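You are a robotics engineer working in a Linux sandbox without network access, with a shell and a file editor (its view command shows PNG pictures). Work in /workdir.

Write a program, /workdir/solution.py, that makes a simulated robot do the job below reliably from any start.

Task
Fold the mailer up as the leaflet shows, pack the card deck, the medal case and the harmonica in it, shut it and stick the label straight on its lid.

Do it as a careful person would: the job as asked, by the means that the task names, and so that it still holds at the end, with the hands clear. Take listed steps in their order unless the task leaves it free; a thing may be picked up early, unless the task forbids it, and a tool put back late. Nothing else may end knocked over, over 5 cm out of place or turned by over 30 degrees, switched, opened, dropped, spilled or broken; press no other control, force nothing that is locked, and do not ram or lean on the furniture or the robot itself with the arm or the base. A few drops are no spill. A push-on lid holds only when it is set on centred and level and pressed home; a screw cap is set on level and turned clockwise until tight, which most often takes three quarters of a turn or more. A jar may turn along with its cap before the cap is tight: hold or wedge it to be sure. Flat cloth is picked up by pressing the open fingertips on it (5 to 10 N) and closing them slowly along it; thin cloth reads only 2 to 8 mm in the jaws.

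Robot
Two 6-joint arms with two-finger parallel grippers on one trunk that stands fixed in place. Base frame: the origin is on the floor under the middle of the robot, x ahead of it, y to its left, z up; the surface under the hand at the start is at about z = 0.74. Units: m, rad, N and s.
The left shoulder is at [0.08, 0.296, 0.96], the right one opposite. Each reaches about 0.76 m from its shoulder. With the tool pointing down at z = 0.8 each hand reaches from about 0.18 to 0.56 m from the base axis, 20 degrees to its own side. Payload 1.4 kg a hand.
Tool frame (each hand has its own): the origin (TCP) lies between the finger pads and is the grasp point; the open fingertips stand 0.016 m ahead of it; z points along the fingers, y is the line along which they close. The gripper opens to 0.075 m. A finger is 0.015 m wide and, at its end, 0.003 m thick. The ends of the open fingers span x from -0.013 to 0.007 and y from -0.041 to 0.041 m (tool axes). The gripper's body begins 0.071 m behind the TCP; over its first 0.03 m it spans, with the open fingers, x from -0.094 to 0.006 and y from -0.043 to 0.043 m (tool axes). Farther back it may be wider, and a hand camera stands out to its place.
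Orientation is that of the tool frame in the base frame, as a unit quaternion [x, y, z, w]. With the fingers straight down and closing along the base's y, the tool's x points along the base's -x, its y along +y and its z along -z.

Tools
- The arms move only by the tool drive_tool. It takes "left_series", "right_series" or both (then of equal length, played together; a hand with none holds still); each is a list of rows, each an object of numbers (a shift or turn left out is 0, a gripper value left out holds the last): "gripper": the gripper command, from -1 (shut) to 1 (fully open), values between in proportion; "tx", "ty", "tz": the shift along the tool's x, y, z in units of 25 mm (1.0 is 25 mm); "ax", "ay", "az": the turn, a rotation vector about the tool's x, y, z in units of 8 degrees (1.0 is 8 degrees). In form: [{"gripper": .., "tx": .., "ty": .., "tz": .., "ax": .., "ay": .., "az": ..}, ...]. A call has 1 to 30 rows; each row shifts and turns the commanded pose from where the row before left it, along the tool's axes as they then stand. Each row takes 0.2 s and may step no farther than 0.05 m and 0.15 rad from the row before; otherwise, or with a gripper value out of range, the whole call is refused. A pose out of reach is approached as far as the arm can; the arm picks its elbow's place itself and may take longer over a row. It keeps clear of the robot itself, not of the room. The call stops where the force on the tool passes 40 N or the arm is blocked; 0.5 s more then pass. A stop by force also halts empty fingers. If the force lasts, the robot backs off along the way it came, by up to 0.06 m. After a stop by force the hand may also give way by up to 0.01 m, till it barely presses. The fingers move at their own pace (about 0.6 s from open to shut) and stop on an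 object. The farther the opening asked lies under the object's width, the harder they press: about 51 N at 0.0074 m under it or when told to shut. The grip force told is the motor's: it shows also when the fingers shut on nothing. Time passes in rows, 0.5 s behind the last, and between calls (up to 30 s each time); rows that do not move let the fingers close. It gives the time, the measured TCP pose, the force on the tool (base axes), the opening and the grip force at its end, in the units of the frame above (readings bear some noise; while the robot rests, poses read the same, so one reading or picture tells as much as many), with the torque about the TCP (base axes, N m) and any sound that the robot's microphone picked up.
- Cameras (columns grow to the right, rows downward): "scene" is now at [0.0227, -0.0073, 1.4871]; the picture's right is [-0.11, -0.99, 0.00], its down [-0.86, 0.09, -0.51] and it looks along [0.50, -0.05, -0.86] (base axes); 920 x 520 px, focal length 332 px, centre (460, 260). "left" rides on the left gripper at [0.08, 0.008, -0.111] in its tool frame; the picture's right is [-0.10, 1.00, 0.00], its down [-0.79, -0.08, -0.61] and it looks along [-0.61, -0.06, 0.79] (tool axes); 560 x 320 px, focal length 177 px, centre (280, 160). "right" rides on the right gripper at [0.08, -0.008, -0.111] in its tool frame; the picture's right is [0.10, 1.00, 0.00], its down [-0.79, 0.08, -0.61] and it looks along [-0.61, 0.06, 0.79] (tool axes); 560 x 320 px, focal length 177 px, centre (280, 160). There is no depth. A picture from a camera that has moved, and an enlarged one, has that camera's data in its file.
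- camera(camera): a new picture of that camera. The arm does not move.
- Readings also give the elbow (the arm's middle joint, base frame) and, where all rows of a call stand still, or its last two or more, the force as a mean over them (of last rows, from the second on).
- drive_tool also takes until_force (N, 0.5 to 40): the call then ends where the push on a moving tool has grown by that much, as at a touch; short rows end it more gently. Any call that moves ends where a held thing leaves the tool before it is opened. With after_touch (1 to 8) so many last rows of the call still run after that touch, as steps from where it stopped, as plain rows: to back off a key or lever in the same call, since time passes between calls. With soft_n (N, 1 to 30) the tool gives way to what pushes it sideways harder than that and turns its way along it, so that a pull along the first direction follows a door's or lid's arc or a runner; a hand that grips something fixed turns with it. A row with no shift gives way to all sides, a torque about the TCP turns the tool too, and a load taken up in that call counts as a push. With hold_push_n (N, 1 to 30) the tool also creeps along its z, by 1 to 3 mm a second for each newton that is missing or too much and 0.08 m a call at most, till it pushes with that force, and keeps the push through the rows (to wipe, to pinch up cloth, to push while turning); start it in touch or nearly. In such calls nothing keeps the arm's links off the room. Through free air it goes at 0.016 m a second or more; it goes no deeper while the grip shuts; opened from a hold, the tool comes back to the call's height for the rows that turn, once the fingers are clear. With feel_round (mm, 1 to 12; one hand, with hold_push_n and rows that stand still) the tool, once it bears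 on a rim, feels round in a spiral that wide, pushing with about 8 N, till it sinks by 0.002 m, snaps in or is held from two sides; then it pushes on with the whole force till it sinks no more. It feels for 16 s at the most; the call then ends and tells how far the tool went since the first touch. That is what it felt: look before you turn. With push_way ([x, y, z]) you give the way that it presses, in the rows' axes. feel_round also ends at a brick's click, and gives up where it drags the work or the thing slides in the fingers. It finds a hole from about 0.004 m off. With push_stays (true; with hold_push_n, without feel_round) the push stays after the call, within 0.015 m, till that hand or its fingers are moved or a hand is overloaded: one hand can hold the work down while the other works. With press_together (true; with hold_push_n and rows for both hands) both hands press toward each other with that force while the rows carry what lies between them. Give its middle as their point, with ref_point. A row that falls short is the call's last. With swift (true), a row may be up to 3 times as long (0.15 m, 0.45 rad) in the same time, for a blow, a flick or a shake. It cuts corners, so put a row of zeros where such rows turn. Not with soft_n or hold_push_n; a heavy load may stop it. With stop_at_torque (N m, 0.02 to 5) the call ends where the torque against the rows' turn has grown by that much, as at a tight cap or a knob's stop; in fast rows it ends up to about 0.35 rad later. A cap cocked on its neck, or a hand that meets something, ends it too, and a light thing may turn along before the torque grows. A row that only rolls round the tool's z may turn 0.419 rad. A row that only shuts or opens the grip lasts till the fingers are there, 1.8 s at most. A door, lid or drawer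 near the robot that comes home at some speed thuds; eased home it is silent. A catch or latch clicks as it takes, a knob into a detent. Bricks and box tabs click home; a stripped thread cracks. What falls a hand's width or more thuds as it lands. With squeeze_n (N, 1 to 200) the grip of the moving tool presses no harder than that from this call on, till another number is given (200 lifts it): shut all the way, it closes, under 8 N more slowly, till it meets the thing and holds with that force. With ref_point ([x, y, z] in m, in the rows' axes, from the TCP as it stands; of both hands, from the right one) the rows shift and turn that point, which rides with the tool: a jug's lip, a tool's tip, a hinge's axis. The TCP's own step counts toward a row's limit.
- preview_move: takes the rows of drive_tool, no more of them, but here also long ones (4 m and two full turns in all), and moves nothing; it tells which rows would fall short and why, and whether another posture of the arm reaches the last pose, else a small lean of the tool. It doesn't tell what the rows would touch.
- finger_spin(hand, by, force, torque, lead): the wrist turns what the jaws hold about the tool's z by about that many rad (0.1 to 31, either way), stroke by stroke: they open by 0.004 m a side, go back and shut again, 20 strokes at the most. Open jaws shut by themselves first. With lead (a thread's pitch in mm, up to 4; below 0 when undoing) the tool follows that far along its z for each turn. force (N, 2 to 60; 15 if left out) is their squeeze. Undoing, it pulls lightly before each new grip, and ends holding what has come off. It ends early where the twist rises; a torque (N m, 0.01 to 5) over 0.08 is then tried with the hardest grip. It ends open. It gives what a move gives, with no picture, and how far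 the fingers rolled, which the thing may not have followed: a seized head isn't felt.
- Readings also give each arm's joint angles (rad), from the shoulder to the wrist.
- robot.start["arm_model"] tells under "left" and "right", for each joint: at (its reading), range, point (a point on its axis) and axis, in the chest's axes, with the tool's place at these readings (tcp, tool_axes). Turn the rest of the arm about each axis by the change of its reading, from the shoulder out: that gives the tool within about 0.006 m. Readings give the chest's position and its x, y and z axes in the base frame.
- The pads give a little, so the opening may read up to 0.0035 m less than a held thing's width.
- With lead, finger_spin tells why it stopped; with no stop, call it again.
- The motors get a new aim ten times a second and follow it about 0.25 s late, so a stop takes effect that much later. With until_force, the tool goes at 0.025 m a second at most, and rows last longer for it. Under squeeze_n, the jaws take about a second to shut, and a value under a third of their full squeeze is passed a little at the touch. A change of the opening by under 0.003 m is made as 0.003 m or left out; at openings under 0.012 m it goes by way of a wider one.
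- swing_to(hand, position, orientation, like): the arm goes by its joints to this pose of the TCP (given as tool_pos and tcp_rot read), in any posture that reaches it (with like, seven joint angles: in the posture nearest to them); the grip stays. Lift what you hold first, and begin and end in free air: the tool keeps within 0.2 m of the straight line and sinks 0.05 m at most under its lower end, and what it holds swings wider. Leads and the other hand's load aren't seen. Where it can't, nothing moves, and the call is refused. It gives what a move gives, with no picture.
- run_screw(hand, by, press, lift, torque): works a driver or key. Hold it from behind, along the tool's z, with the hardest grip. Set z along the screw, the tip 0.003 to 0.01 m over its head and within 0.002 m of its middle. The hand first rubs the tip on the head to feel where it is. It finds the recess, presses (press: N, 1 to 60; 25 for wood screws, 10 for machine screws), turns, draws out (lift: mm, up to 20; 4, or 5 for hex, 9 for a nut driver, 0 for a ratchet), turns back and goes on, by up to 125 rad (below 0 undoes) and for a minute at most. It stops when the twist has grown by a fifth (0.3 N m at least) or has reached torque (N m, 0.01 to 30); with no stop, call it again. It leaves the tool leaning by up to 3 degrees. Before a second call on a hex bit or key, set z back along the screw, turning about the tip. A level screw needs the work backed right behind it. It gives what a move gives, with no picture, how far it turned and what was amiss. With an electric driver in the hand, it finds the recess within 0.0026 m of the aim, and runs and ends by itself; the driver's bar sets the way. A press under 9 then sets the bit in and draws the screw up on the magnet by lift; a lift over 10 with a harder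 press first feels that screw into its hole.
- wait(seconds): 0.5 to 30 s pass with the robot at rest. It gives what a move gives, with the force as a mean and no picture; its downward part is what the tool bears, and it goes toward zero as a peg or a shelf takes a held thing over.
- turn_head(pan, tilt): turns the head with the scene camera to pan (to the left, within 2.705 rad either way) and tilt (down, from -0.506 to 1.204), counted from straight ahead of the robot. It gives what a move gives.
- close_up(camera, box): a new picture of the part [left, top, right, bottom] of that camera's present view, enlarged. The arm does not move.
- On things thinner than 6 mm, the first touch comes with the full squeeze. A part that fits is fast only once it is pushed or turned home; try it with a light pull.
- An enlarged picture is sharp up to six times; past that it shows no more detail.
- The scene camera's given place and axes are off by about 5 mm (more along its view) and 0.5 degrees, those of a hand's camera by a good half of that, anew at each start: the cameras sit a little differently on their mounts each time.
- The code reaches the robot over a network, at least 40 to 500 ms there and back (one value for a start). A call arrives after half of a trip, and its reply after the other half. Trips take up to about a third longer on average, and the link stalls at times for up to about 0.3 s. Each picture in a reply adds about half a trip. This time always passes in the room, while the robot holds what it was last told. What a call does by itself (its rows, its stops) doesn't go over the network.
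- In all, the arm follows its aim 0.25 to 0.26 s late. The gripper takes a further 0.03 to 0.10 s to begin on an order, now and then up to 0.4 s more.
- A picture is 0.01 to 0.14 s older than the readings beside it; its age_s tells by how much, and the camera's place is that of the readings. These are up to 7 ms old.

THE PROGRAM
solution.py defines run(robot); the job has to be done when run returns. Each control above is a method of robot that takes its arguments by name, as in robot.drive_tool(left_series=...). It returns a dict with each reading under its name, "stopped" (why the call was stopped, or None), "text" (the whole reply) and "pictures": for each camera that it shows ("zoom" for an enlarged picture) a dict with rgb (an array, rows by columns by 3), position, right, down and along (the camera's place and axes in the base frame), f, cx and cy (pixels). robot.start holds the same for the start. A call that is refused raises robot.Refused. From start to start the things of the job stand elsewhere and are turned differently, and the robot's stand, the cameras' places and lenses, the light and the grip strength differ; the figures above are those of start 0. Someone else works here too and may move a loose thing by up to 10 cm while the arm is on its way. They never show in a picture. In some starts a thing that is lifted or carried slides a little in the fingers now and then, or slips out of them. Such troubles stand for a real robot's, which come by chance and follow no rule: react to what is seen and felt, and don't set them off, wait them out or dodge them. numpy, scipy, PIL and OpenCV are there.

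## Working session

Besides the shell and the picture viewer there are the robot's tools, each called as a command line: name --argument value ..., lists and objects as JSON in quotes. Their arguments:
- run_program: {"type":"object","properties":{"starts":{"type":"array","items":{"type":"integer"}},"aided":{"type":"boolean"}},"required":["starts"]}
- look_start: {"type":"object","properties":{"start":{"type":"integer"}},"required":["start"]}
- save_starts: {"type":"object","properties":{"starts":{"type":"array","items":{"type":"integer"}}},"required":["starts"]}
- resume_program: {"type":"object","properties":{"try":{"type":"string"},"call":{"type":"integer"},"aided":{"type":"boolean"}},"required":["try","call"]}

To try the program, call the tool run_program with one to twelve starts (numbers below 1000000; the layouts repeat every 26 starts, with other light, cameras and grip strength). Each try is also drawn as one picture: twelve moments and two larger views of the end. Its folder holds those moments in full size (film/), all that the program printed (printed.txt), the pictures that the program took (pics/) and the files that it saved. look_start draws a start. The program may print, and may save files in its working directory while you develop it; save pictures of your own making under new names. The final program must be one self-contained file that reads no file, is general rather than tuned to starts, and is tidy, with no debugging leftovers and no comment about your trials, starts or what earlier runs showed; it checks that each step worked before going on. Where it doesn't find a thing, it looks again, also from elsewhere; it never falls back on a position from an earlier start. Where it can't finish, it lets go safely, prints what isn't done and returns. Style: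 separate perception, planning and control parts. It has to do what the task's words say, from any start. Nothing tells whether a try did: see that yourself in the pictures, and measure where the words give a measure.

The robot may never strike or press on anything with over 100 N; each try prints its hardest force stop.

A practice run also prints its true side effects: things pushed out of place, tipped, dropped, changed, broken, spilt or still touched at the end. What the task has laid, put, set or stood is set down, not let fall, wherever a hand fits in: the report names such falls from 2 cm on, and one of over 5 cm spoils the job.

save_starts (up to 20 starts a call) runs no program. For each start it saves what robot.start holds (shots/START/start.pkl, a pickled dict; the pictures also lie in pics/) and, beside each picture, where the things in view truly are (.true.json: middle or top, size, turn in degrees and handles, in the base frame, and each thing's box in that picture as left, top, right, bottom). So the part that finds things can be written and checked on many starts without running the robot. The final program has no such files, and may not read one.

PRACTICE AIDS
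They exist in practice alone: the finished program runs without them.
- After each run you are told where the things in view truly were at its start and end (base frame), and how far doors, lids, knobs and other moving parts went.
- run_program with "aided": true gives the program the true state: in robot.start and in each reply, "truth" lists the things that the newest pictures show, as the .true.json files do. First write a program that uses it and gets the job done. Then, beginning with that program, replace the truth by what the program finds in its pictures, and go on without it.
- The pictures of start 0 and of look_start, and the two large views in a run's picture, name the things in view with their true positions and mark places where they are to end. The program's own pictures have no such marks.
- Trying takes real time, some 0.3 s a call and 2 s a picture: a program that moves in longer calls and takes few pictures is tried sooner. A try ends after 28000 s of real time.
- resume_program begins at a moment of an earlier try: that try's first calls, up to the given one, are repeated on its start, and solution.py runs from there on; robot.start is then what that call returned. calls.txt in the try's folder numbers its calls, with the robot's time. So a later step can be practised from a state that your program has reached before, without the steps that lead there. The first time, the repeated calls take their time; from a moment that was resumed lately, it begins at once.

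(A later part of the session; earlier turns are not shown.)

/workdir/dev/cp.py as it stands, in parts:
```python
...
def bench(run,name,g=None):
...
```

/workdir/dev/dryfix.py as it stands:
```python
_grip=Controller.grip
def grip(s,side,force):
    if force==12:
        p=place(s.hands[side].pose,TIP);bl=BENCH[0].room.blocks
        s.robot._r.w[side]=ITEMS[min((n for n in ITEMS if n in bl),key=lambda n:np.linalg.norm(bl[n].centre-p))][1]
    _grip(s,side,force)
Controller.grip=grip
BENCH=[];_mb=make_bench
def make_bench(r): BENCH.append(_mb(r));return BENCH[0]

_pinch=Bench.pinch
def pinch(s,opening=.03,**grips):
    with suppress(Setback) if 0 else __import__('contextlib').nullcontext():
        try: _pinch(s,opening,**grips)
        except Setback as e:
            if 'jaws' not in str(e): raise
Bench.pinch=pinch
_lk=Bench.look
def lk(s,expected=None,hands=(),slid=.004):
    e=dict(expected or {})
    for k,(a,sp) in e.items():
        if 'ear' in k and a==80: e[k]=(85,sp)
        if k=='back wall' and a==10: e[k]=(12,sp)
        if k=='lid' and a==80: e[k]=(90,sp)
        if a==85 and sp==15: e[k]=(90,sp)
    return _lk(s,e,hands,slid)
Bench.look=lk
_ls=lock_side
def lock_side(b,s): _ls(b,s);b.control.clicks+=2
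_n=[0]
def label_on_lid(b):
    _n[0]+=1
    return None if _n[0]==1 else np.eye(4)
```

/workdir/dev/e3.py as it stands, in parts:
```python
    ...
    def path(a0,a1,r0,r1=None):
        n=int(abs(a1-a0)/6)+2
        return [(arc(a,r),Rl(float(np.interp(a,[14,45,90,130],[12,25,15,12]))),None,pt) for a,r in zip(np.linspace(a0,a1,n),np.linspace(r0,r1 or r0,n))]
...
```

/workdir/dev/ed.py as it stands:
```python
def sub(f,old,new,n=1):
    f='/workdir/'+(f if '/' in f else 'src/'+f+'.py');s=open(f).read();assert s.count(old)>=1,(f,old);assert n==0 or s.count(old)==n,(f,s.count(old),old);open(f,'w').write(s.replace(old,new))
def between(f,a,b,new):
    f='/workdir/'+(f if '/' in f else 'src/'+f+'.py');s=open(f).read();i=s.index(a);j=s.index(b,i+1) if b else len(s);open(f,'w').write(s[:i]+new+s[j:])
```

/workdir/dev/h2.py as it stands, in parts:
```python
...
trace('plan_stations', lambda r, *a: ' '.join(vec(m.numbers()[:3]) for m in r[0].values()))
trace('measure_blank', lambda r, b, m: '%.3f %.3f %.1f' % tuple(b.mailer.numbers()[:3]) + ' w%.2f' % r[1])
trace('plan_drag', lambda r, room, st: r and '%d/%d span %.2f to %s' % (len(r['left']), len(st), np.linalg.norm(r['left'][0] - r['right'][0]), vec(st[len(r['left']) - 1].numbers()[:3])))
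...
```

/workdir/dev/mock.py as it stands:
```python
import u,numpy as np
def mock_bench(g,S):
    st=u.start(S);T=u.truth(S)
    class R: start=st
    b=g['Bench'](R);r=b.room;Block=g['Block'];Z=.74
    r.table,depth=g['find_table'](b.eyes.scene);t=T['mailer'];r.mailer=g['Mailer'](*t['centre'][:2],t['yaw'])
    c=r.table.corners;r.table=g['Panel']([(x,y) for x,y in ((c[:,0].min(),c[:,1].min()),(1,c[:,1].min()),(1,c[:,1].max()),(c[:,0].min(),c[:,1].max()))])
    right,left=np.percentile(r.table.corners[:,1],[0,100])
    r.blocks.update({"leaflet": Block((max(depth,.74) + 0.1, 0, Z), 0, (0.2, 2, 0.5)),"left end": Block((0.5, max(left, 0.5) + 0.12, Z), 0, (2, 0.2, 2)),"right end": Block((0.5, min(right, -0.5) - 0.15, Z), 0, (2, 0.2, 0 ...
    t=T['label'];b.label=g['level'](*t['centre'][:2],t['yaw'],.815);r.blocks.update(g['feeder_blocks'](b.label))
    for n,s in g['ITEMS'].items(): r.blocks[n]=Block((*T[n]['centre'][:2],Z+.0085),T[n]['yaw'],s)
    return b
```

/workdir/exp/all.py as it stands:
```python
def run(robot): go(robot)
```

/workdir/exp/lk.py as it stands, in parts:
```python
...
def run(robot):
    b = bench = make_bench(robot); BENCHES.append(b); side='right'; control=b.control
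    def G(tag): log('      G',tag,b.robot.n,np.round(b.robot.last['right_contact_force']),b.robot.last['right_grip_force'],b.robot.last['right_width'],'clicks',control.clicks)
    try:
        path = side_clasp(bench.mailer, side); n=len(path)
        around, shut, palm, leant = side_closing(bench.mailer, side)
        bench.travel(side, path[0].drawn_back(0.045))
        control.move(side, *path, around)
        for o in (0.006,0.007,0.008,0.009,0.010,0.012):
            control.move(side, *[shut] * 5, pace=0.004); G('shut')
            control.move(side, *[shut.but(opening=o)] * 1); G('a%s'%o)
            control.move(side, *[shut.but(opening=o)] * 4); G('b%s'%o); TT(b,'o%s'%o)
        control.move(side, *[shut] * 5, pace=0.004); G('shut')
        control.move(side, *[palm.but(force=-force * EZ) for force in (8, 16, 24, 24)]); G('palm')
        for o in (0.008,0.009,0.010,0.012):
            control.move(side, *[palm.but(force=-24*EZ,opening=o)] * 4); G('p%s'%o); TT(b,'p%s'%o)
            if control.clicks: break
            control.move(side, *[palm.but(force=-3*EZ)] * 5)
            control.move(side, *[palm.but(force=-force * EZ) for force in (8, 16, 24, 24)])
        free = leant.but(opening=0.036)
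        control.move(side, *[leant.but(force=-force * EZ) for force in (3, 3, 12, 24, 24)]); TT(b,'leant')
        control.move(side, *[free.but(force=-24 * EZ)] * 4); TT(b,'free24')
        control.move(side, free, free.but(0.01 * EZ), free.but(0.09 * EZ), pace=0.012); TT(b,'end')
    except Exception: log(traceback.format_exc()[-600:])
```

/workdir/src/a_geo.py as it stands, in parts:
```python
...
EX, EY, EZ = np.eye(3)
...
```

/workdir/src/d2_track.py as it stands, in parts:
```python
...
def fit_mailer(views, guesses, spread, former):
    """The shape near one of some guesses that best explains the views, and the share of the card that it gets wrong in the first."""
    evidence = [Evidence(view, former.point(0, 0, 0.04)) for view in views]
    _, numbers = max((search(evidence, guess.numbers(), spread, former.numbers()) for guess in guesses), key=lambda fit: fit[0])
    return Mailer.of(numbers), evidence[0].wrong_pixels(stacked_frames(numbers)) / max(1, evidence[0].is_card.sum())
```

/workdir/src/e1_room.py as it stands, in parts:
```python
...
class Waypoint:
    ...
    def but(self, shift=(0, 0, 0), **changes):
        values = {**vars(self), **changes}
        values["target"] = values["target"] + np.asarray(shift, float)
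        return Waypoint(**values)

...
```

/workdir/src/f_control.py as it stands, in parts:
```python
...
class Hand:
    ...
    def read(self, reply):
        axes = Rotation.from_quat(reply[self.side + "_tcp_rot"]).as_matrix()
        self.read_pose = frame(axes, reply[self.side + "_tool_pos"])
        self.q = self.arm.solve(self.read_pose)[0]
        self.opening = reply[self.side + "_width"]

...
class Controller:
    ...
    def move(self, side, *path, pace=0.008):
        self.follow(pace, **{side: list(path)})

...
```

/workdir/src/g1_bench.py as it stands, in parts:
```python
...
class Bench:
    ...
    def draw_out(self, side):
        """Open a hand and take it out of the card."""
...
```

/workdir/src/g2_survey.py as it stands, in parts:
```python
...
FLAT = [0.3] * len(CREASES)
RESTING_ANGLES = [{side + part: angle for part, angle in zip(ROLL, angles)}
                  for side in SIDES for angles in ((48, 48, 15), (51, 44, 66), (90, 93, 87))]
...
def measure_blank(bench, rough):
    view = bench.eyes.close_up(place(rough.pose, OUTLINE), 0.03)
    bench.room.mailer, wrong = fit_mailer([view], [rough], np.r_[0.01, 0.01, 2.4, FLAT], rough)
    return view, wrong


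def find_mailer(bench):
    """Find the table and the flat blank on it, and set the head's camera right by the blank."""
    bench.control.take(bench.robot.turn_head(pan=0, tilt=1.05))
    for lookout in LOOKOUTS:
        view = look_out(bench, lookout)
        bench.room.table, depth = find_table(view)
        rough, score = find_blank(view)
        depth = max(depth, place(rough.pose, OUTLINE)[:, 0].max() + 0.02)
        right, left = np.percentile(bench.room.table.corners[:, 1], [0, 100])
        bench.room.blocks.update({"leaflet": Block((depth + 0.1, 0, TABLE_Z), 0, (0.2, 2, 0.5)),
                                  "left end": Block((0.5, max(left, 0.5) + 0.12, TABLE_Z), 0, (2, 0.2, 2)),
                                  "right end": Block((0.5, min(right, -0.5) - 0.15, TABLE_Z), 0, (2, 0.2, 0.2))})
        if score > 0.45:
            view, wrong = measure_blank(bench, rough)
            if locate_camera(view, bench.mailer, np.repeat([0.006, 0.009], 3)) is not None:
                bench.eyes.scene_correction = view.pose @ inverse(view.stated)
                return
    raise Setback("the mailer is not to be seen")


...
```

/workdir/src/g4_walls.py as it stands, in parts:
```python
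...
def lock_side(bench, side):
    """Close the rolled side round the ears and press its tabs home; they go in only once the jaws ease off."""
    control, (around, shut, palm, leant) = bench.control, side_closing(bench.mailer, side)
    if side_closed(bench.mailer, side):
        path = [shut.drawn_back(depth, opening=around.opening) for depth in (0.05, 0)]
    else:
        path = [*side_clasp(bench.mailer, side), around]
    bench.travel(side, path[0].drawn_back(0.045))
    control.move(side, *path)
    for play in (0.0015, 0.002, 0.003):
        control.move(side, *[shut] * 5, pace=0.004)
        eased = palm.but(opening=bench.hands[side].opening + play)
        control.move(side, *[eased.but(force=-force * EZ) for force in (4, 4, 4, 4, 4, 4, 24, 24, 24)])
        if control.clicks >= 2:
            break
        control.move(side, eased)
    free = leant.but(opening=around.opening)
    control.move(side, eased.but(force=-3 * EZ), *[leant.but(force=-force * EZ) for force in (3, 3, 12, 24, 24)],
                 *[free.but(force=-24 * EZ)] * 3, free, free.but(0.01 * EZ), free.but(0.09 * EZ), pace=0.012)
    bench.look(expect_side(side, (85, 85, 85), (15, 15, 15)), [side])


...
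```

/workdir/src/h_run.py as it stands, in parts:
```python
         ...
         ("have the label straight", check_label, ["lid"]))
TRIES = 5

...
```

```bash
cd /workdir; python3 - <<'E'
import sys; sys.path.insert(0,'dev')
from ed import *
between('g4_walls','    for play in (0.0015','    free = leant','''    for play in (0.003, 0.002, 0.004):
        control.move(side, *[shut] * 5, pace=0.004)
        eased = palm.but(opening=bench.hands[side].opening + play)
        control.move(side, *[eased.but(force=-force * EZ) for force in (4, 4, 4, 4, 4, 4, 24, 24, 24, 3, 3)])
        if control.clicks >= 2:
            break
''')
sub('g4_walls','''control.move(side, eased.but(force=-3 * EZ), *[leant.but''','''control.move(side, *[leant.but''')
E
cat src/*.py > /tmp/all.py; python3 - <<'E'
import ast,re,collections
s=open('/tmp/all.py').read(); t=ast.parse(s)
names=collections.Counter(re.findall(r'[A-Za-z_][A-Za-z_0-9]*',re.sub(r'"""[\s\S]*?"""','',s)))
for n in ast.walk(t):
    if isinstance(n,(ast.FunctionDef,ast.ClassDef)) and names[n.name]<2 and not n.name.startswith('__'): print('unused def',n.name,n.lineno)
    if isinstance(n,ast.Name) and isinstance(n.ctx,ast.Store) and names[n.id]<2: print('unused var',n.id,n.lineno)
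    if isinstance(n,ast.Attribute) and isinstance(n.ctx,ast.Store) and names[n.attr]<2: print('unused attr',n.attr,n.lineno)
    if isinstance(n,ast.FunctionDef):
        used={x.id for x in ast.walk(n) if isinstance(x,ast.Name) and isinstance(x.ctx,ast.Load)}
        for a in n.args.args:
            if a.arg not in used and a.arg!='self': print('unused arg',n.name,a.arg)
        for x in ast.walk(n):
            if isinstance(x,ast.Name) and isinstance(x.ctx,ast.Store) and x.id not in used and x.id!='_': print('unused local',n.name,x.id)
print(max(len(l) for l in s.split('\n')), sum(len(l)>130 for l in s.split('\n')))
E
cat src/a_geo.py src/b_arm.py
```

```text
unused local find_mailer wrong
unused def run 3007
unused def at_height 478
137 11
from contextlib import suppress

import numpy as np
import cv2
from scipy.ndimage import map_coordinates
from scipy.optimize import least_squares
from scipy.spatial.transform import Rotation

# ======================================================================
# Geometry
# ======================================================================

EX, EY, EZ = np.eye(3)
SIDES = ("left", "right")
TABLE_Z = 0.74


def unit(v):
    v = np.asarray(v, float)
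    return v / np.maximum(np.linalg.norm(v, axis=-1, keepdims=True), 1e-12)


def dot(a, b):
    return np.sum(a * b, axis=-1)


def rotation(vector):
    """Rotation matrix of a rotation vector (rad); also for a stack of them."""
    return Rotation.from_rotvec(vector).as_matrix()


def rotation_vector(matrix):
    return Rotation.from_matrix(matrix).as_rotvec()


def turned(axis, degrees):
    """Matrix of a turn about a unit axis; also for a stack of angles."""
    x, y, z = axis
    cross = np.array([[0, -z, y], [z, 0, -x], [-y, x, 0]], float)
    angle = np.radians(degrees)[..., None, None]
    return np.eye(3) + np.sin(angle) * cross + (1 - np.cos(angle)) * cross @ cross


def frame(axes=np.eye(3), origin=(0, 0, 0)):
    """Homogeneous transform; axes and origin may be stacks."""
    axes, origin = np.asarray(axes, float), np.asarray(origin, float)
    result = np.zeros(np.broadcast_shapes(axes.shape[:-2], origin.shape[:-1]) + (4, 4))
    result[..., :3, :3] = axes
    result[..., :3, 3] = origin
    result[..., 3, 3] = 1
    return result


def inverse(T):
    axes = np.swapaxes(T[..., :3, :3], -1, -2)
    return frame(axes, -(axes @ T[..., :3, 3:])[..., 0])


def place(T, points):
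    """Points given in the frame T, in the frame that T is given in."""
    points = np.asarray(points, float)
    if points.ndim == 1:
        return T[..., :3, :3] @ points + T[..., :3, 3]
    return points @ np.swapaxes(T[..., :3, :3], -1, -2) + T[..., None, :3, 3]


def level(x, y, yaw, z=TABLE_Z):
    """The frame of a thing that lies level; also for stacks."""
    return frame(turned(EZ, yaw), np.stack(np.broadcast_arrays(x, y, z), -1))


def yaw_of(T):
    return np.degrees(np.arctan2(T[..., 1, 0], T[..., 0, 0]))


def ramp(rows, step):
    """Rows filled in between the given ones, about `step` apart in their first column."""
    rows = np.array(rows, float)
    firsts = np.linspace(rows[0, 0], rows[-1, 0], int((rows[-1, 0] - rows[0, 0]) / step) + 2)
    return np.transpose([np.interp(firsts, rows[:, 0], column) for column in rows.T])


def wrap(degrees, period=360):
    return (degrees + period / 2) % period - period / 2


# ======================================================================
# Model of an arm
# ======================================================================

UPPER_ARM, FOREARM, FOREARM_OFFSET, WRIST_LINK = 0.264, 0.245, 0.060, 0.074
SHOULDER_OFFSET = 0.020
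TCP_FROM_WRIST = np.array([0.044, 0.0, 0.1664])
USED_JOINTS = [0, 1, 3, 4, 5, 6]
LINK_MASSES = (1.47, 0.98, 0.47, 0.40, 0.60)
JOINT_STIFFNESS = np.array([80.0, 80.0, 80.0, 10.0, 10.0, 10.0])
JOINT_LAG = np.array([0.0025, 0.005, 0.003, 0.002, 0.004, 0.0035])
HAND_CAMERA = (0.087, 0.0, -0.12)
TIP = np.array([0.001, 0.0, 0.016])
WIDE_OPEN = 0.075

# Spread of an arm's errors: joint zeros, tilt and shift of its foot, shift and turn of its camera, sag.
ERROR_SPREAD = np.repeat([0.04, 0.04, 0.014, 0.009, 0.003, 0.005, 0.003, 0.003], 3)


def capsule_spheres(capsules):
    """Rows (link, x, y, z, radius) that fill capsules given as (link, end, end, radius)."""
    rows = []
    for link, a, b, radius in capsules:
        count = int(np.ceil(np.linalg.norm(np.subtract(a, b)) / max(radius, 0.008))) + 1
        rows += [(link, *centre, radius) for centre in np.linspace(a, b, count)]
    return np.array(rows)


BODY_SPHERES = capsule_spheres(
    [(5, HAND_CAMERA, HAND_CAMERA, 0.021), (5, (-0.01, 0, -0.115), (0.07, 0, -0.118), 0.010)]
    + [(5, (x, -0.029, -0.086), (x, 0.029, -0.086), 0.018) for x in (-0.078, -0.055, -0.033, -0.010)]
    + [(4, (0, 0, 0), (0, 0, 0.06), 0.034), (3, (-0.04, 0, 0.074), (-0.066, 0, 0.074), 0.039),
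       (3, (-0.04, 0, 0.03), (-0.05, 0, 0.06), 0.027), (3, (0, -0.02, 0), (0, 0.02, 0), 0.034),
       (2, (-0.055, 0, 0.02), (-0.06, 0, 0.22), 0.037), (2, (0, -0.02, 0), (0, 0.02, 0), 0.042),
       (1, (0, 0, 0.12), (0, 0, 0.24), 0.04)])

# A finger is a wedge: by height z, the far end of its slanted edge and its half thickness.
FINGER_SPHERES = capsule_spheres(
    [(5, (0.006 - r, r, z), (far + r, r, z), r) for z, far, r in (
        (0.0145, -0.005, 0.0015), (0.008, -0.012, 0.0025), (0.0, -0.020, 0.0037), (-0.01, -0.030, 0.0052),
        (-0.021, -0.041, 0.0068), (-0.034, -0.054, 0.0087), (-0.047, -0.073, 0.0105), (-0.06, -0.094, 0.0125))])
NO_LOAD = np.zeros((0, 5))


class Arm:
    """Kinematics of one arm. Joint angles and poses may be stacks."""

    def __init__(self, start, side):
        self.side = side
        model = start["arm_model"][side]
        self.limits = np.array(model["range"])[USED_JOINTS]
        points = np.array(model["point"]) + start["chest position"]
        self.base = np.array([points[0][0], points[0][1], points[1][2]])
        self.errors = np.zeros(len(ERROR_SPREAD))
        self.load = NO_LOAD

    def links(self, q):
        """Frames of the turret, upper arm, forearm, wrist link, wrist and tool."""
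        q = np.asarray(q, float)
        zero = np.zeros_like(q[..., 0])
        out = np.stack([np.cos(q[..., 0]), -np.sin(q[..., 0]), zero], -1)
        across = np.stack([np.sin(q[..., 0]), np.cos(q[..., 0]), zero], -1)

        def pitched(angle):
            c, s = np.cos(angle)[..., None], np.sin(angle)[..., None]
            return out * c - EZ * s, out * s + EZ * c

        def axes(x, y, z):
            return np.stack([x, y, z], -1)

        x2, z2 = pitched(q[..., 1])
        x3, z3 = pitched(q[..., 1] + q[..., 2])
        x4, z4 = pitched(q[..., 1] + q[..., 2] + q[..., 3])
        shoulder = self.base + SHOULDER_OFFSET * out
        elbow = shoulder + UPPER_ARM * z2
        knuckle = elbow + FOREARM * z3 - FOREARM_OFFSET * x3
        wrist = knuckle + WRIST_LINK * z4
        c5, s5, c6, s6 = (f(q[..., j, None]) for j in (4, 5) for f in (np.cos, np.sin))
        z5, y5 = z4 * s5 - across * c5, across * s5 + z4 * c5
        tool = axes(x4 * c6 - y5 * s6, x4 * s6 + y5 * c6, z5)
        all_axes = [axes(out, across, EZ + 0 * out), axes(x2, across, z2), axes(x3, across, z3),
                    axes(x4, across, z4), axes(x4, y5, z5), tool]
        origins = [self.base + 0 * out, shoulder, elbow, knuckle, wrist, wrist + tool @ TCP_FROM_WRIST]
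        return frame(np.stack(all_axes, -3), np.stack(origins, -2))

    def tool(self, q):
        return self.links(q)[..., 5, :, :]

    def solve(self, T):
        """Joint angles for tool poses, and how far inside its limits the arm then is (rad)."""
        x, z = T[..., :3, 0], T[..., :3, 2]
        wrist = T[..., :3, 3] - T[..., :3, :3] @ TCP_FROM_WRIST - self.base
        q1 = -np.arctan2(wrist[..., 1], wrist[..., 0])
        out = np.stack([np.cos(q1), -np.sin(q1), 0 * q1], -1)
        across = np.stack([np.sin(q1), np.cos(q1), 0 * q1], -1)
        pitch = np.arctan2(dot(z, out), z[..., 2]) % (2 * np.pi)
        q5 = np.arccos(np.clip(-dot(z, across), -1, 1))
        x4 = out * np.cos(pitch)[..., None] - EZ * np.sin(pitch)[..., None]
        q6 = np.arctan2(-dot(x, np.cross(z, x4)), dot(x, x4))
        r = dot(wrist, out) - SHOULDER_OFFSET - WRIST_LINK * np.sin(pitch)
        h = wrist[..., 2] - WRIST_LINK * np.cos(pitch)
        lower = np.hypot(FOREARM, FOREARM_OFFSET)
        cosine = (r * r + h * h - UPPER_ARM ** 2 - lower ** 2) / (2 * UPPER_ARM * lower)
        bend = np.arccos(np.clip(cosine, -1, 1))
        q2 = np.arctan2(r, h) - np.arctan2(lower * np.sin(bend), UPPER_ARM + lower * np.cos(bend))
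        q3 = bend + np.arctan2(FOREARM_OFFSET, FOREARM)
        q = np.stack([q1, q2, q3, pitch - q2 - q3, q5, q6], -1)
        slack = np.minimum(q - self.limits[:, 0], self.limits[:, 1] - q).min(-1)
        return q, np.minimum(slack, (0.985 - cosine) * 2)

    def jacobian(self, q, point=(0, 0, 0)):
        """Rates of a tool point's place and of the tool's turn, by joint."""
        L = self.links(q)
        axes = np.stack([-L[..., 0, :3, 2], L[..., 1, :3, 1], L[..., 2, :3, 1], L[..., 3, :3, 1],
                         -L[..., 4, :3, 0], -L[..., 5, :3, 2]], -2)
        arms = place(L[..., 5, :, :], point)[..., None, :] - L[..., :3, 3][..., [0, 1, 2, 3, 4, 4], :]
        return np.swapaxes(np.concatenate([np.cross(axes, arms), axes], -1), -1, -2)

    def weight_torques(self, q):
        """Torque of the arm's own weight on each joint (N m)."""
        L = self.links(q)
        origins = L[..., :3, 3]
        centres = [(origins[..., 1, :] + origins[..., 2, :]) / 2, (origins[..., 2, :] + origins[..., 3, :]) / 2,
                   (origins[..., 3, :] + origins[..., 4, :]) / 2, origins[..., 4, :],
                   place(L[..., 5, :, :], [-0.04, 0, -0.1])]
        axes = [L[..., 1, :3, 1], L[..., 2, :3, 1], L[..., 3, :3, 1], -L[..., 4, :3, 0], -L[..., 5, :3, 2]]
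        torques = np.zeros(np.shape(q))
        for j, pivot in enumerate((1, 2, 3, 4, 4)):
            for mass, centre in zip(LINK_MASSES[j:], centres[j:]):
                lever = centre - origins[..., pivot, :]
                torques[..., j + 1] += 9.81 * mass * dot(np.cross(lever, -EZ), axes[j])
        return torques

    def mount(self, errors):
        """How the arm's foot truly stands, against where it is said to stand."""
        tilt = rotation(errors[6:9])
        return frame(tilt, self.base + errors[9:12] - tilt @ self.base)

    def true_links(self, q, errors=None):
        errors = self.errors if errors is None else errors
        bent = q + errors[:6] + errors[18:24] * self.weight_torques(q)
        return self.mount(errors) @ self.links(bent)

    def true_tool(self, q, errors=None):
        return self.true_links(q, errors)[..., 5, :, :]

    def reach(self, T):
        """Motor angles that truly bring the tool to T, and the slack to the limits."""
        bent, stretch = self.solve(inverse(self.mount(self.errors)) @ T)
        q = bent - self.errors[:6] - self.errors[18:24] * self.weight_torques(bent)
        stretch = np.minimum(stretch, self.solve(self.tool(q))[1])
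        return q, stretch

    def spheres(self, q, opening):
        """Centres and radii of spheres that cover the arm; the fingers' come first."""
        fingers = np.concatenate([(FINGER_SPHERES + [0, 0, opening / 2, 0, 0]) * [1, 1, s, 1, 1] for s in (1, -1)])
        table = np.concatenate([fingers, BODY_SPHERES, self.load])
        L = self.true_links(q)[..., table[:, 0].astype(int), :, :]
        return (L[..., :3, :3] @ table[:, 1:4, None])[..., 0] + L[..., :3, 3], table[:, 4]
```

```bash
cd /workdir; cat src/d1_view.py src/d3_things.py src/g3_items.py
```

```text
# ======================================================================
# Perception: pictures
# ======================================================================

class View:
    """A picture and its camera, with the pixels sorted by colour."""

    def __init__(self, picture, correction=np.eye(4), tint=None):
        axes = Rotation.from_matrix(np.transpose([picture[name] for name in ("right", "down", "along")])).as_matrix()
        self.stated = frame(axes, picture["position"])
        self.pose = correction @ self.stated
        self.f, self.centre = picture["f"], np.array([picture["cx"], picture["cy"]]) - 0.5
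        self.size = np.array(picture["rgb"].shape[1::-1])
        logs = np.log(cv2.GaussianBlur(picture["rgb"].astype(np.float32), (0, 0), 0.8) + 6)
        self.light = logs[..., 1]
        chroma = logs[..., ::2] - logs[..., 1:2]
        self.tint = self.table_tint(chroma) if tint is None else tint
        self.red, self.blue = np.moveaxis(chroma - self.tint.astype(np.float32), -1, 0)
        self.cardness = np.clip((self.red - 0.04) / 0.2, 0, 1)
        self.table = (np.abs(self.red) < 0.06) & (self.blue < 0.1) & (self.blue > -0.6)
        brownish = (self.red > 0.17) & (self.red < 0.4 - 0.15 * self.blue) & (self.blue < -0.07)
        ground = self.light[(self.table & (self.blue < 0.05)) | brownish]
        self.ground_light = np.median(ground if len(ground) else self.light)
        # Card gets more yellow in the shade; the grey hands do not.
        self.card = brownish & (self.ground_light - self.light < 0.42 - 1.25 * self.blue)

    @property
    def eye(self):
        return self.pose[:3, 3]

    def table_tint(self, chroma):
        """The table's colour: of the two common hues where the table must be, the card's is the redder."""
        spots = np.stack(np.meshgrid(np.arange(0.3, 0.7, 0.008), np.arange(-0.55, 0.55, 0.008), TABLE_Z), -1)
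        values, light = (self.sample(image, spots.reshape(-1, 3), np.nan) for image in (chroma, self.light))
        values = values[(values.sum(1) < -0.1) & (light > np.nanpercentile(np.r_[light, 0], 80) - 0.6)]
        if len(values) < 50:
            return np.zeros(2)
        support = np.sum(np.all(np.abs(values[::5, None] - values) < [0.02, 0.05], axis=-1), axis=1)
        least_red = values[::5][support > support.max() / 5, 0].min()
        return np.median(values[values[:, 0] < least_red + 0.1], axis=0)

    def pixels(self, points):
        local = (points - self.eye) @ self.pose[:3, :3]
        return self.centre + self.f * local[..., :2] / np.maximum(local[..., 2:], 1e-4)

    def rays(self, pixels):
        local = np.concatenate([(pixels - self.centre) / self.f, np.ones_like(pixels[..., :1])], -1)
        return local @ self.pose[:3, :3].T

    def at_height(self, pixels, z):
        rays = self.rays(np.asarray(pixels, float))
        return self.eye + rays * ((z - self.eye[2]) / np.minimum(rays[..., 2:], -1e-3))

    def sample(self, image, points, outside=0):
        """The image's values where the points show in it."""
        pixels = np.clip(self.pixels(points), -9, 9999).astype(np.float32).reshape(-1, 2)
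        grid = np.resize(pixels, (len(pixels) // 512 + 1, 512, 2))
        values = cv2.remap(image.astype(np.float32, copy=False), grid, None, cv2.INTER_LINEAR,
                           borderValue=(outside,) * 4)
        return values.reshape(-1, *image.shape[2:])[:len(pixels)].reshape(points.shape[:-1] + image.shape[2:])

    def scale(self, point):
        """Pixels to a metre at a point's distance."""
        return self.f / np.linalg.norm(point - self.eye)

    def known(self, width):
        """Pixels that show card or table and are at least `width` pixels away from anything else."""
        plain = cv2.morphologyEx((self.card | self.table).astype(np.uint8), cv2.MORPH_CLOSE, disc(width))
        return cv2.erode(plain, disc(width)).astype(np.float32)


def disc(radius):
    return cv2.getStructuringElement(cv2.MORPH_ELLIPSE, (2 * round(radius) + 1,) * 2)


def peaks(profiles, offsets):
    """Where each profile peaks, near peaks being preferred, and how high."""
    index = np.clip(np.argmax(profiles * (1 - 0.5 * (offsets / offsets[-1]) ** 2), axis=1), 1, len(offsets) - 2)
    before, top, after = (profiles[np.arange(len(index)), index + k] for k in (-1, 0, 1))
    shift = np.clip((before - after) / np.minimum(2 * (before - 2 * top + after), -1e-9), -1, 1)
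    return offsets[index] + shift * (offsets[1] - offsets[0]), np.where((top >= before) & (top >= after), top, 0)


def robust_step(rates, misses, weights, softness, pull, spread):
    """Least-squares change of some numbers that minds outliers little; the prior wants the change `pull`."""
    change = np.zeros(len(spread))
    for _ in range(4):
        trust = weights / (1 + ((misses - rates @ change) / softness) ** 2)
        information = rates.T * trust @ rates + np.diag(spread ** -2.0)
        change = np.linalg.solve(information, rates.T @ (trust * misses) + pull / spread ** 2)
    return change, information


# ======================================================================
# Perception: things on the table
# ======================================================================

def rectangle(width, depth, middle=(0, 0)):
    return np.array([(-1, -1), (1, -1), (1, 1), (-1, 1)]) * [width / 2, depth / 2] + middle


def plane_map(view, image, plane, half, step):
    """An image resampled on a plane, within `half` of the plane's origin; rows run along y, columns along x."""
    x, y = (np.arange(-round(h / step), round(h / step) + 1) * step for h in half)
    return view.sample(image, place(plane, np.stack(np.meshgrid(x, y, 0.0), -1)[:, :, 0]))


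def painted(polygons, radius, step):
    """A square map that is 1 inside the polygons."""
    middle = round(radius / step)
    canvas = np.zeros((2 * middle + 1,) * 2, np.uint8)
    for polygon in polygons:
        cv2.fillConvexPoly(canvas, np.round((polygon / step + middle) * 16).astype(np.int32), 255, cv2.LINE_AA, 4)
    return canvas.astype(np.float32) / 255


def match_shape(view, plane, half, yaws, step, shape, inside, around, band):
    """Where a shape lies on a plane: (x, y, yaw) in the plane's frame, and a score up to 1.

    `shape` gives convex polygons for a yaw; `inside` and `around` are images that are 1 where a pixel
    fits the shape or the band around it, -1 where it does not and 0 where it tells nothing."""
    radius = max(np.linalg.norm(polygon, axis=1).max() for polygon in shape(0)) + band + 0.02
    maps = [plane_map(view, image, plane, np.add(half, round(radius / step) * step), step) for image in (inside, around)]
    best = (np.zeros(3), -np.inf)
    for yaw in yaws:
        body = painted(shape(yaw), radius, step)
        ring = cv2.dilate(body, disc(band / step)) - body
        score = sum(cv2.matchTemplate(image, part / part.sum() / 2, cv2.TM_CCORR) for image, part in zip(maps, (body, ring)))
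        if score.max() > best[1]:
            rows, columns = np.nonzero(score > score.max() - 0.003)
            best = (np.r_[(np.array([columns.mean(), rows.mean()]) - np.array(score.shape[::-1]) // 2) * step, yaw], score.max())
    return best


def spun(polygon, yaw):
    return polygon @ turned(EZ, yaw)[:2, :2].T


def signed(fits, misfits):
    return fits.astype(np.float32) - misfits


def find_blank(view):
    """The flat blank's rough place, and a score."""
    def shape(yaw):
        return [spun(panel.corners[:, :2], yaw) for panel in PANELS.values()]

    agreement = signed(view.card, view.table)
    (x, y, yaw), score = match_shape(view, level(0.42, 0, 0), (0.3, 0.45), range(0, 360, 3), 0.006, shape,
                                     agreement, -agreement, 0.025)
    return Mailer(0.42 + x, y, wrap(yaw)), score


def hidden_by(view, mailer, blocks):
    """The pixels that show the mailer or one of the blocks."""
    canvas = np.zeros(view.light.shape, np.uint8)
    solids = [block.corners() for block in blocks]
    if mailer:
        solids += [place(T, PANELS[name].corners) for name, T in mailer.frames().items()]
    for corners in solids:
        if np.all((corners - view.eye) @ view.pose[:3, 2] > 0.01):
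            cv2.fillConvexPoly(canvas, cv2.convexHull(view.pixels(corners).astype(np.int32)), 1)
    return cv2.dilate(canvas, disc(1)) > 0


def item_pixels(view, name):
    if name == "card deck":
        mask = (view.blue > np.where(view.light > view.ground_light - 0.45, 0.3, 0.55)) & (view.red < 0)
    elif name == "medal case":
        mask = view.red > 0.75 - 0.15 * np.minimum(view.blue, 0)
    else:
        mask = ~view.table & (view.light > view.ground_light - 0.55) & (view.blue < 0.4) & (view.red < 0.6)
    return mask.astype(np.uint8)


def find_item(view, name, middle, half, hidden, floor=TABLE_Z):
    """An item that lies flat within `half` of `middle`, and a score."""
    size = np.array(ITEMS[name])
    z = floor + size[2] / 2
    mask = item_pixels(view, name)
    width = view.scale(np.r_[middle[:2], z]) * 0.003
    mask = cv2.morphologyEx(mask, cv2.MORPH_CLOSE, disc(max(width, 1))) > 0
    ground = view.table
    if name == "harmonica":
        mask &= ~hidden
    else:
        ground = ground | view.card
    where, yaws = np.array(middle[:2], float), np.arange(0, 180, 6)
    for step in (0.004, 0.0015):
        lean = (where - view.eye[:2]) * size[2] / 2 / (view.eye[2] - z)

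        def shape(yaw):
            top = spun(rectangle(*size[:2]), yaw)
            return [cv2.convexHull(np.r_[top + lean, top - lean].astype(np.float32))[:, 0]]

        agreement = signed(mask, ground & ~mask)
        found, score = match_shape(view, level(*where, 0, z), half, yaws, step, shape, agreement, -agreement, 0.008)
        where, yaws, half = where + found[:2], found[2] + np.arange(-8, 9), (0.012, 0.012)
    return Block((*where, z), found[2], size), score


def label_pixels(view):
    paper = (np.abs(view.red - 0.07) < 0.1) & (np.abs(view.blue - 0.18) < 0.14) & ~view.table
    return paper & (view.light > view.ground_light)


def find_label(view, plane, half, yaws, ground):
    """The label's frame, if it lies in `plane` with `ground` pixels around it, and a score."""
    width = view.scale(plane[:3, 3]) * 0.005
    white = cv2.morphologyEx(label_pixels(view).astype(np.uint8), cv2.MORPH_CLOSE, disc(max(width, 1))) > 0
    inside, around = signed(white, ground & ~white), signed(ground & ~white, white)
    for step in (0.003, 0.001):
        found, score = match_shape(view, plane, half, yaws, step, lambda yaw: [spun(rectangle(*LABEL), yaw)],
                                   inside, around, 0.008)
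        plane, yaws, half = plane @ level(*found, 0), np.arange(-5, 5.1, 0.5), (0.008, 0.008)
    return plane, score


def find_feeder(view, middle, half):
    """The frame of the label on its feeder, whose overhanging end lies toward -y, and a score."""
    feeder = (view.blue > 0.11) & (view.red < 0.13) & (view.light < view.ground_light - 0.3)
    label, score = find_label(view, level(*middle[:2], 0, LABEL_Z), half, np.arange(0, 180, 4), feeder | view.table)
    ends = [np.mean(plane_map(view, feeder, label @ level(0, y, 0, 0), (0.04, 0.012), 0.003)) for y in (0.08, -0.08)]
    return label @ level(0, 0, 180 * (ends[1] > ends[0]), 0), min(score, max(ends))


def find_table(view):
    """The part of the table top that is seen, as a panel, and how far ahead it is free of the leaflet."""
    plane, half, step = level(0.55, 0, 0), np.array([0.5, 0.9]), 0.005
    green = plane_map(view, view.table & (view.light > view.ground_light - 0.7), plane, half, step) > 0.5
    count, labels = cv2.connectedComponents(cv2.morphologyEx(green.astype(np.uint8), cv2.MORPH_OPEN, disc(2)))
    patches = [np.argwhere(labels == k)[:, ::-1] * step - half + plane[:2, 3] for k in range(1, count)]
    spots = np.concatenate([patch for patch in patches if len(patch) > max(map(len, patches)) / 8])
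    table = Panel(cv2.approxPolyDP(cv2.convexHull(spots.astype(np.float32)), 0.004, True)[:, 0])
    depths = [spots[np.abs(spots[:, 1] - y) < 0.03, 0].max(initial=0) for y in np.arange(-0.2, 0.3, 0.02)]
    return table, max(np.percentile(depths, 15), 0.72)


# ======================================================================
# The job: moving the items and laying the blank ready
# ======================================================================

def holding(pose, opening):
    return Waypoint(pose[:3, :3], place(pose, PAD), PAD, opening)


def holds(hand, item):
    return abs(hand.opening - item.size[1]) < 0.007


def draw_item(bench, name):
    """Drag an item that cannot be grasped to where it can, with a fingertip on its top."""
    item = bench.room.blocks[name]
    side = "left" if item.centre[1] > 0 else "right"
    shift = plan_drawing(bench.room, name)
    spot = place(item.pose, [0.015 * np.sign(shift @ item.pose[:3, 0]), 0, item.size[2] / 2])
    touches = [Touch(spot + shift * share, -EZ, -4 * EZ + 2 * unit(shift) * (share > 0), bench.mailer) for share in np.linspace(0, 1, 6)]
    del bench.room.blocks[name]
    path, _ = plan_pokes(bench.room, side, touches, 3)
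    bench.room.blocks[name] = item
    if path is None:
        raise Setback(f"the {name} is out of reach")
    bench.press(side, path[0])
    bench.control.move(side, *path, pace=0.01)
    bench.release(side)
    find_things(bench, [name])


def pick_up(bench, name, places, costs, lift, skip):
    """Take an item, in a way that suits one of some places for it; gives the hand, the grasp and the place."""
    room, control, sought = bench.room, bench.control, False
    for _ in range(6):
        side, grasp, goal, margin = plan_transfer(room, name, places, costs, lift, skip)
        if margin < 0.001:
            draw_item(bench, name)
            continue
        item, hand = room.blocks[name], bench.hands[side]
        bench.park(OTHER[side])
        bench.travel(side, holding(item.pose @ grasp, WIDE_OPEN).but(0.04 * EZ))
        if not sight_thing(bench, name, bench.eyes.from_hand(side), item.centre, (0.11, 0.11)) and not sought:
            find_things(bench, [name])
            sought = True
            continue
        seen, sought = room.blocks[name], False
        if np.linalg.norm(seen.centre - item.centre) > 0.015 or abs(seen.yaw - item.yaw) > 12:
            continue
        down = holding(seen.pose @ grasp, WIDE_OPEN)
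        control.move(side, down.but(0.025 * EZ), down)
        control.grip(side, 12)
        if holds(hand, item):
            return side, grasp, goal
        bench.let_go(side, opening=WIDE_OPEN)
    raise Setback(f"the {name} cannot be picked up")


def set_down(bench, side, item, grasp, goal, lift):
    hand, control, down = bench.hands[side], bench.control, holding(goal @ grasp, 0)
    control.move(side, hand.here().but(0.03 * EZ, opening=0))
    bench.travel(side, down.but(lift * EZ), 0.012)
    control.move(side, down.but(0.01 * EZ), pace=0.012)
    control.move(side, down, down.but(force=-2 * EZ), pace=0.005)
    if not holds(hand, item):
        raise Setback("an item has slipped")
    hand.arm.load, control.settings, loose = NO_LOAD, {"squeeze_n": 200}, down.but(opening=item.size[1] + 0.012)
    control.move(side, *[loose.but(force=-EZ)] * 3, loose.but(lift * EZ), pace=0.012)


def move_item(bench, name, places, costs, lift=0.035, skip=()):
    """Carry an item to the best of some places and set it down there; if that fails, put it back."""
    side, grasp, goal = pick_up(bench, name, places, costs, lift, skip)
    hand, item = bench.hands[side], bench.room.blocks.pop(name)
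    x, y = item.size[:2] / 2 - 0.01
    hand.arm.load = capsule_spheres([(5, *place(inverse(grasp), [[-x, v, 0], [x, v, 0]]), 0.012) for v in (-y, y)])
    try:
        set_down(bench, side, item, grasp, goal, lift)
    except Setback:
        bench.lost, goal = name, item.pose
        if holds(hand, item):
            set_down(bench, side, item, grasp, goal, 0.035)
        else:
            goal = level(*hand.pose[:2, 3], item.yaw, item.centre[2])
        raise
    finally:
        bench.room.blocks[name] = Block(goal[:3, 3], yaw_of(goal), item.size)


def clear_ground(bench):
    """Choose where the mailer is to be folded, and move the items that lie in its way."""
    room = bench.room
    find_things(bench, ["label", *ITEMS])
    bench.stations, covered = plan_stations(room)
    swept = [place(stage.pose, spots_on(PANELS, 0.01)) for stage in plan_slide(room, bench.mailer, bench.stations["walls"])]
    ground = Ground(np.concatenate([covered, *swept]))
    for name in ITEMS:
        if ground.gap(room.blocks[name].pose, room.blocks[name].size) < 0.02:
            move_item(bench, name, *parking_places(room, name, ground), skip=bench.mailer.lying())


def drag_along(bench, tracks, force=8):
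    """Press two fingertips on the card and lead them along their tracks."""
    paths = {}
    for side, track in tracks.items():
        pulls = 0.55 * force * unit(np.diff(track, axis=0, prepend=track[:1]))
        paths[side] = [Waypoint(poking(bench.hands[side].arm, spot), spot, TIP, 0, pull - force * EZ)
                       for spot, pull in zip(track, pulls)]
    for side in SIDES:
        bench.park(side)
    for side, path in paths.items():
        bench.travel(side, path[0].slack(0.025 * EZ))
    bench.control.follow(**{side: [path[0].slack(), path[0]] for side, path in paths.items()})
    bench.control.follow(0.012, **paths)
    bench.control.follow(**{side: [path[-1].but(force=-force * EZ), path[-1].slack(), path[-1].slack(0.04 * EZ)]
                            for side, path in paths.items()})


def lay_blank(bench):
    """Drag the flat blank to where its long walls are folded."""
    goal = bench.stations["walls"]
    for _ in range(14):
        measure_blank(bench, find_blank(look_out(bench, LOOKOUTS[0]))[0])
        if is_near(bench.mailer, goal):
            return
        tracks = plan_drag(bench.room, plan_slide(bench.room, bench.mailer, goal))
        if tracks is None:
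            break
        drag_along(bench, tracks)
    raise Setback("the blank cannot be dragged into place")
```

```bash
cd /workdir; python3 - <<'E'
import sys; sys.path.insert(0,'dev')
from ed import *
between('d1_view','    def at_height','    def sample','')
sub('g2_survey','''            view, wrong = measure_blank(bench, rough)''','''            view, _ = measure_blank(bench, rough)''')
E
grep -n "measure_blank" src/*.py; dev/lg 92_start59 "== 4" "== 5" 200 | head -60; sed -n 70,100p runs/092_start59/calls.txt | tr '\n' ';'; ls runs/092_start59/film
```

```text
src/g2_survey.py:21:def measure_blank(bench, rough):
src/g2_survey.py:40:            view, _ = measure_blank(bench, rough)
src/g2_survey.py:80:    measure_blank(bench, find_blank(eyes.overview())[0])
src/g3_items.py:124:        measure_blank(bench, find_blank(look_out(bench, LOOKOUTS[0]))[0])
== 4 lay the blank ready
  measure_blank 68 0.372 -0.022 55.6 w0.02
  plan_drag  16/22 span 0.25 to (0.40 -0.02 -14.69)
    76 drag_along l at(134 107 -1) miss(1 -2 1) F(-0 -0 -9) w0
    76 drag_along r at(-47 -72 -3) miss(2 -3 3) F(0 -0 -8) w0
   TEXT 77 stopped in row 29 (right hand): the force on the tool passed its limit at 40 N (the readings are from after the stop); the commanded pose is now the measured one
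   STOP 77 stopped in row 29 (right hand): the force on the tool passed its limit at 40 N (the readings are from after the stop); the commanded pose is now the measured one
  SETBACK 79 a move was stopped: stopped in row 29 (right hand): the force on the tool passed its limit at 40 N (the readings are from after the stop); the commanded pose is now the measured one < dra
    80 let_go l at(163 24 -1) miss(-1 0 -1) F(0 -0 -1) w15
    81 let_go l at(161 25 47) miss(0 -1 1) F(-0 -0 2) w15
    82 let_go r at(-83 -27 -0) miss(0 2 -0) F(-0 0 0) w15
    83 let_go r at(-98 -20 47) miss(1 1 0) F(-0 0 1) w15
  measure_blank 88 0.367 -0.031 26.4 w0.02
  plan_drag  11/17 span 0.30 to (0.39 -0.02 -16.55)
    96 drag_along l at(132 195 -1) miss(3 -0 1) F(1 -0 -10) w0
    96 drag_along r at(-2 -73 -2) miss(2 -2 2) F(0 -0 -9) w0
   TEXT 97 stopped in row 16 (left hand): the force on the tool passed its limit at 40 N (the readings are from after the stop); the commanded pose is now the measured one
   STOP 97 stopped in row 16 (left hand): the force on the tool passed its limit at 40 N (the readings are from after the stop); the commanded pose is now the measured one
  SETBACK 99 a move was stopped: stopped in row 16 (left hand): the force on the tool passed its limit at 40 N (the readings are from after the stop); the commanded pose is now the measured one < drag
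   100 let_go l at(197 132 -3) miss(2 2 -0) F(1 0 -1) w15
   101 let_go l at(187 145 43) miss(0 1 1) F(0 0 0) w15
   102 let_go r at(-25 -76 0) miss(0 1 0) F(0 -0 -0) w15
   103 let_go r at(-40 -77 47) miss(1 0 1) F(-0 -0 1) w15
  measure_blank 108 0.369 -0.035 13.0 w0.02
  plan_drag  14/14 span 0.27 to (0.41 0.00 -41.00)
   116 drag_along l at(41 194 -1) miss(4 1 1) F(0 -0 -10) w0
   116 drag_along r at(-3 -75 -2) miss(3 0 2) F(-0 0 -8) w0
   117 drag_along l at(241 103 -2) miss(-6 1 2) F(2 -2 -6) w0
   117 drag_along r at(-13 -11 -1) miss(3 -6 1) F(1 3 -7) w0
   118 drag_along l at(235 106 38) miss(1 -1 2) F(-0 -0 1) w0
   118 drag_along r at(-11 -17 39) miss(1 -0 1) F(0 -0 1) w0
  measure_blank 121 0.404 0.000 -25.3 w0.03
  plan_drag  6/6 span 0.42 to (0.41 0.00 -41.00)
   129 drag_along l at(-136 194 -1) miss(1 1 1) F(0 -0 -9) w0
   129 drag_along r at(223 -30 -3) miss(2 0 3) F(-0 0 -8) w0
   130 drag_along l at(-60 236 0) miss(-10 -7 -0) F(1 2 -4) w0
   130 drag_along r at(205 -93 -4) miss(10 9 4) F(-2 -1 -9) w0
   131 drag_along l at(-71 230 40) miss(1 -1 0) F(-0 -0 2) w0
   131 drag_along r at(215 -86 37) miss(0 1 3) F(-0 -0 2) w0
  measure_blank 134 0.406 -0.003 -37.8 w0.03
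CHECKPOINT 5 135 pics 40 t 319 cpu 29
== 5 fold the long walls
70 160.1 s drive_tool;71 162.3 s drive_tool;72 165.3 s drive_tool;73 166.4 s swing_to;74 169.5 s drive_tool;75 170.6 s swing_to;76 173.4 s drive_tool;77 180.1 s drive_tool;78 181.2 s swing_to;79 182.3 s swing_to;80 184.0 s drive_tool;81 185.9 s drive_tool;82 187.6 s drive_tool;83 189.5 s drive_tool;84 193.5 s drive_tool;85 198.1 s drive_tool;86 200.3 s drive_tool;87 202.6 s drive_tool;88 203.0 s camera;89 203.9 s close_up;90 207.6 s drive_tool;91 209.8 s drive_tool;92 212.6 s drive_tool;93 213.7 s swing_to;94 216.8 s drive_tool;95 217.9 s swing_to;96 220.6 s drive_tool;97 224.6 s drive_tool;98 225.7 s swing_to;99 226.9 s swing_to;100 228.6 s drive_tool;00_0s.png
01_47s.png
02_95s.png
03_190s.png
04_274s.png
05_404s.png
06_571s.png
07_711s.png
08_875s.png
09_1160s.png
10_1436s.png
11_1598s.png
```

```bash
cd /workdir; python3 - <<'E'
import sys; sys.path.insert(0,'dev')
from ed import *
sub('h_run','TRIES = 5','TRIES = 7')
sub('g2_survey','''    bench.room.mailer, wrong = fit_mailer([view], [rough], np.r_[0.01, 0.01, 2.4, FLAT], rough)
    return view, wrong
''','''    bench.room.mailer, _ = fit_mailer([view], [rough], np.r_[0.01, 0.01, 2.4, FLAT], rough)
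    return view
''')
sub('g2_survey','view, _ = measure_blank(bench, rough)','view = measure_blank(bench, rough)')
sub('dev/h2.py'," + ' w%.2f' % r[1])",")")
E
dev/mk dbg+all; timeout 500 python3 dev/dry.py "[0]" "GAVE|FAILED|File|Error|DONE"; dev/mk dbg+t2
```

```text
CRASH 5
0 rows 570 t10 FAILED 49 Traceback (most recent call last):|File "solution.py", line 3153, in go|File "solution.py", line 2996, in carry_out|File "solution.py", line 2563, in fold_long_walls|File "solution.py", line 2510, in lift_front_wall|File "solution.py", line 2499, in free_wing|File "<string>", line 26, in lk|File "solution.py", line 2130, in look|File "solution.py", line 3091, in measure|AttributeError: 'list' object has no attribute 'x'
```

```bash
cd /workdir; grep -n "fit_mailer" dev/dry.py dev/mock.py exp/all.py
```

```text
dev/dry.py:29:    g['fit_mailer']=lambda v,m,s,f:(m,0)
```

```bash
cd /workdir; sed -i 's/lambda v,m,s,f:(m,0)/lambda v,m,s,f:(m[0],0)/' dev/dry.py; dev/mk dbg+all; timeout 500 python3 dev/dry.py "[0]" "GAVE|FAILED|File|Error|DONE"; dev/mk dbg+t2
```

```text
DONE 12
0 rows 3768 t32 
```

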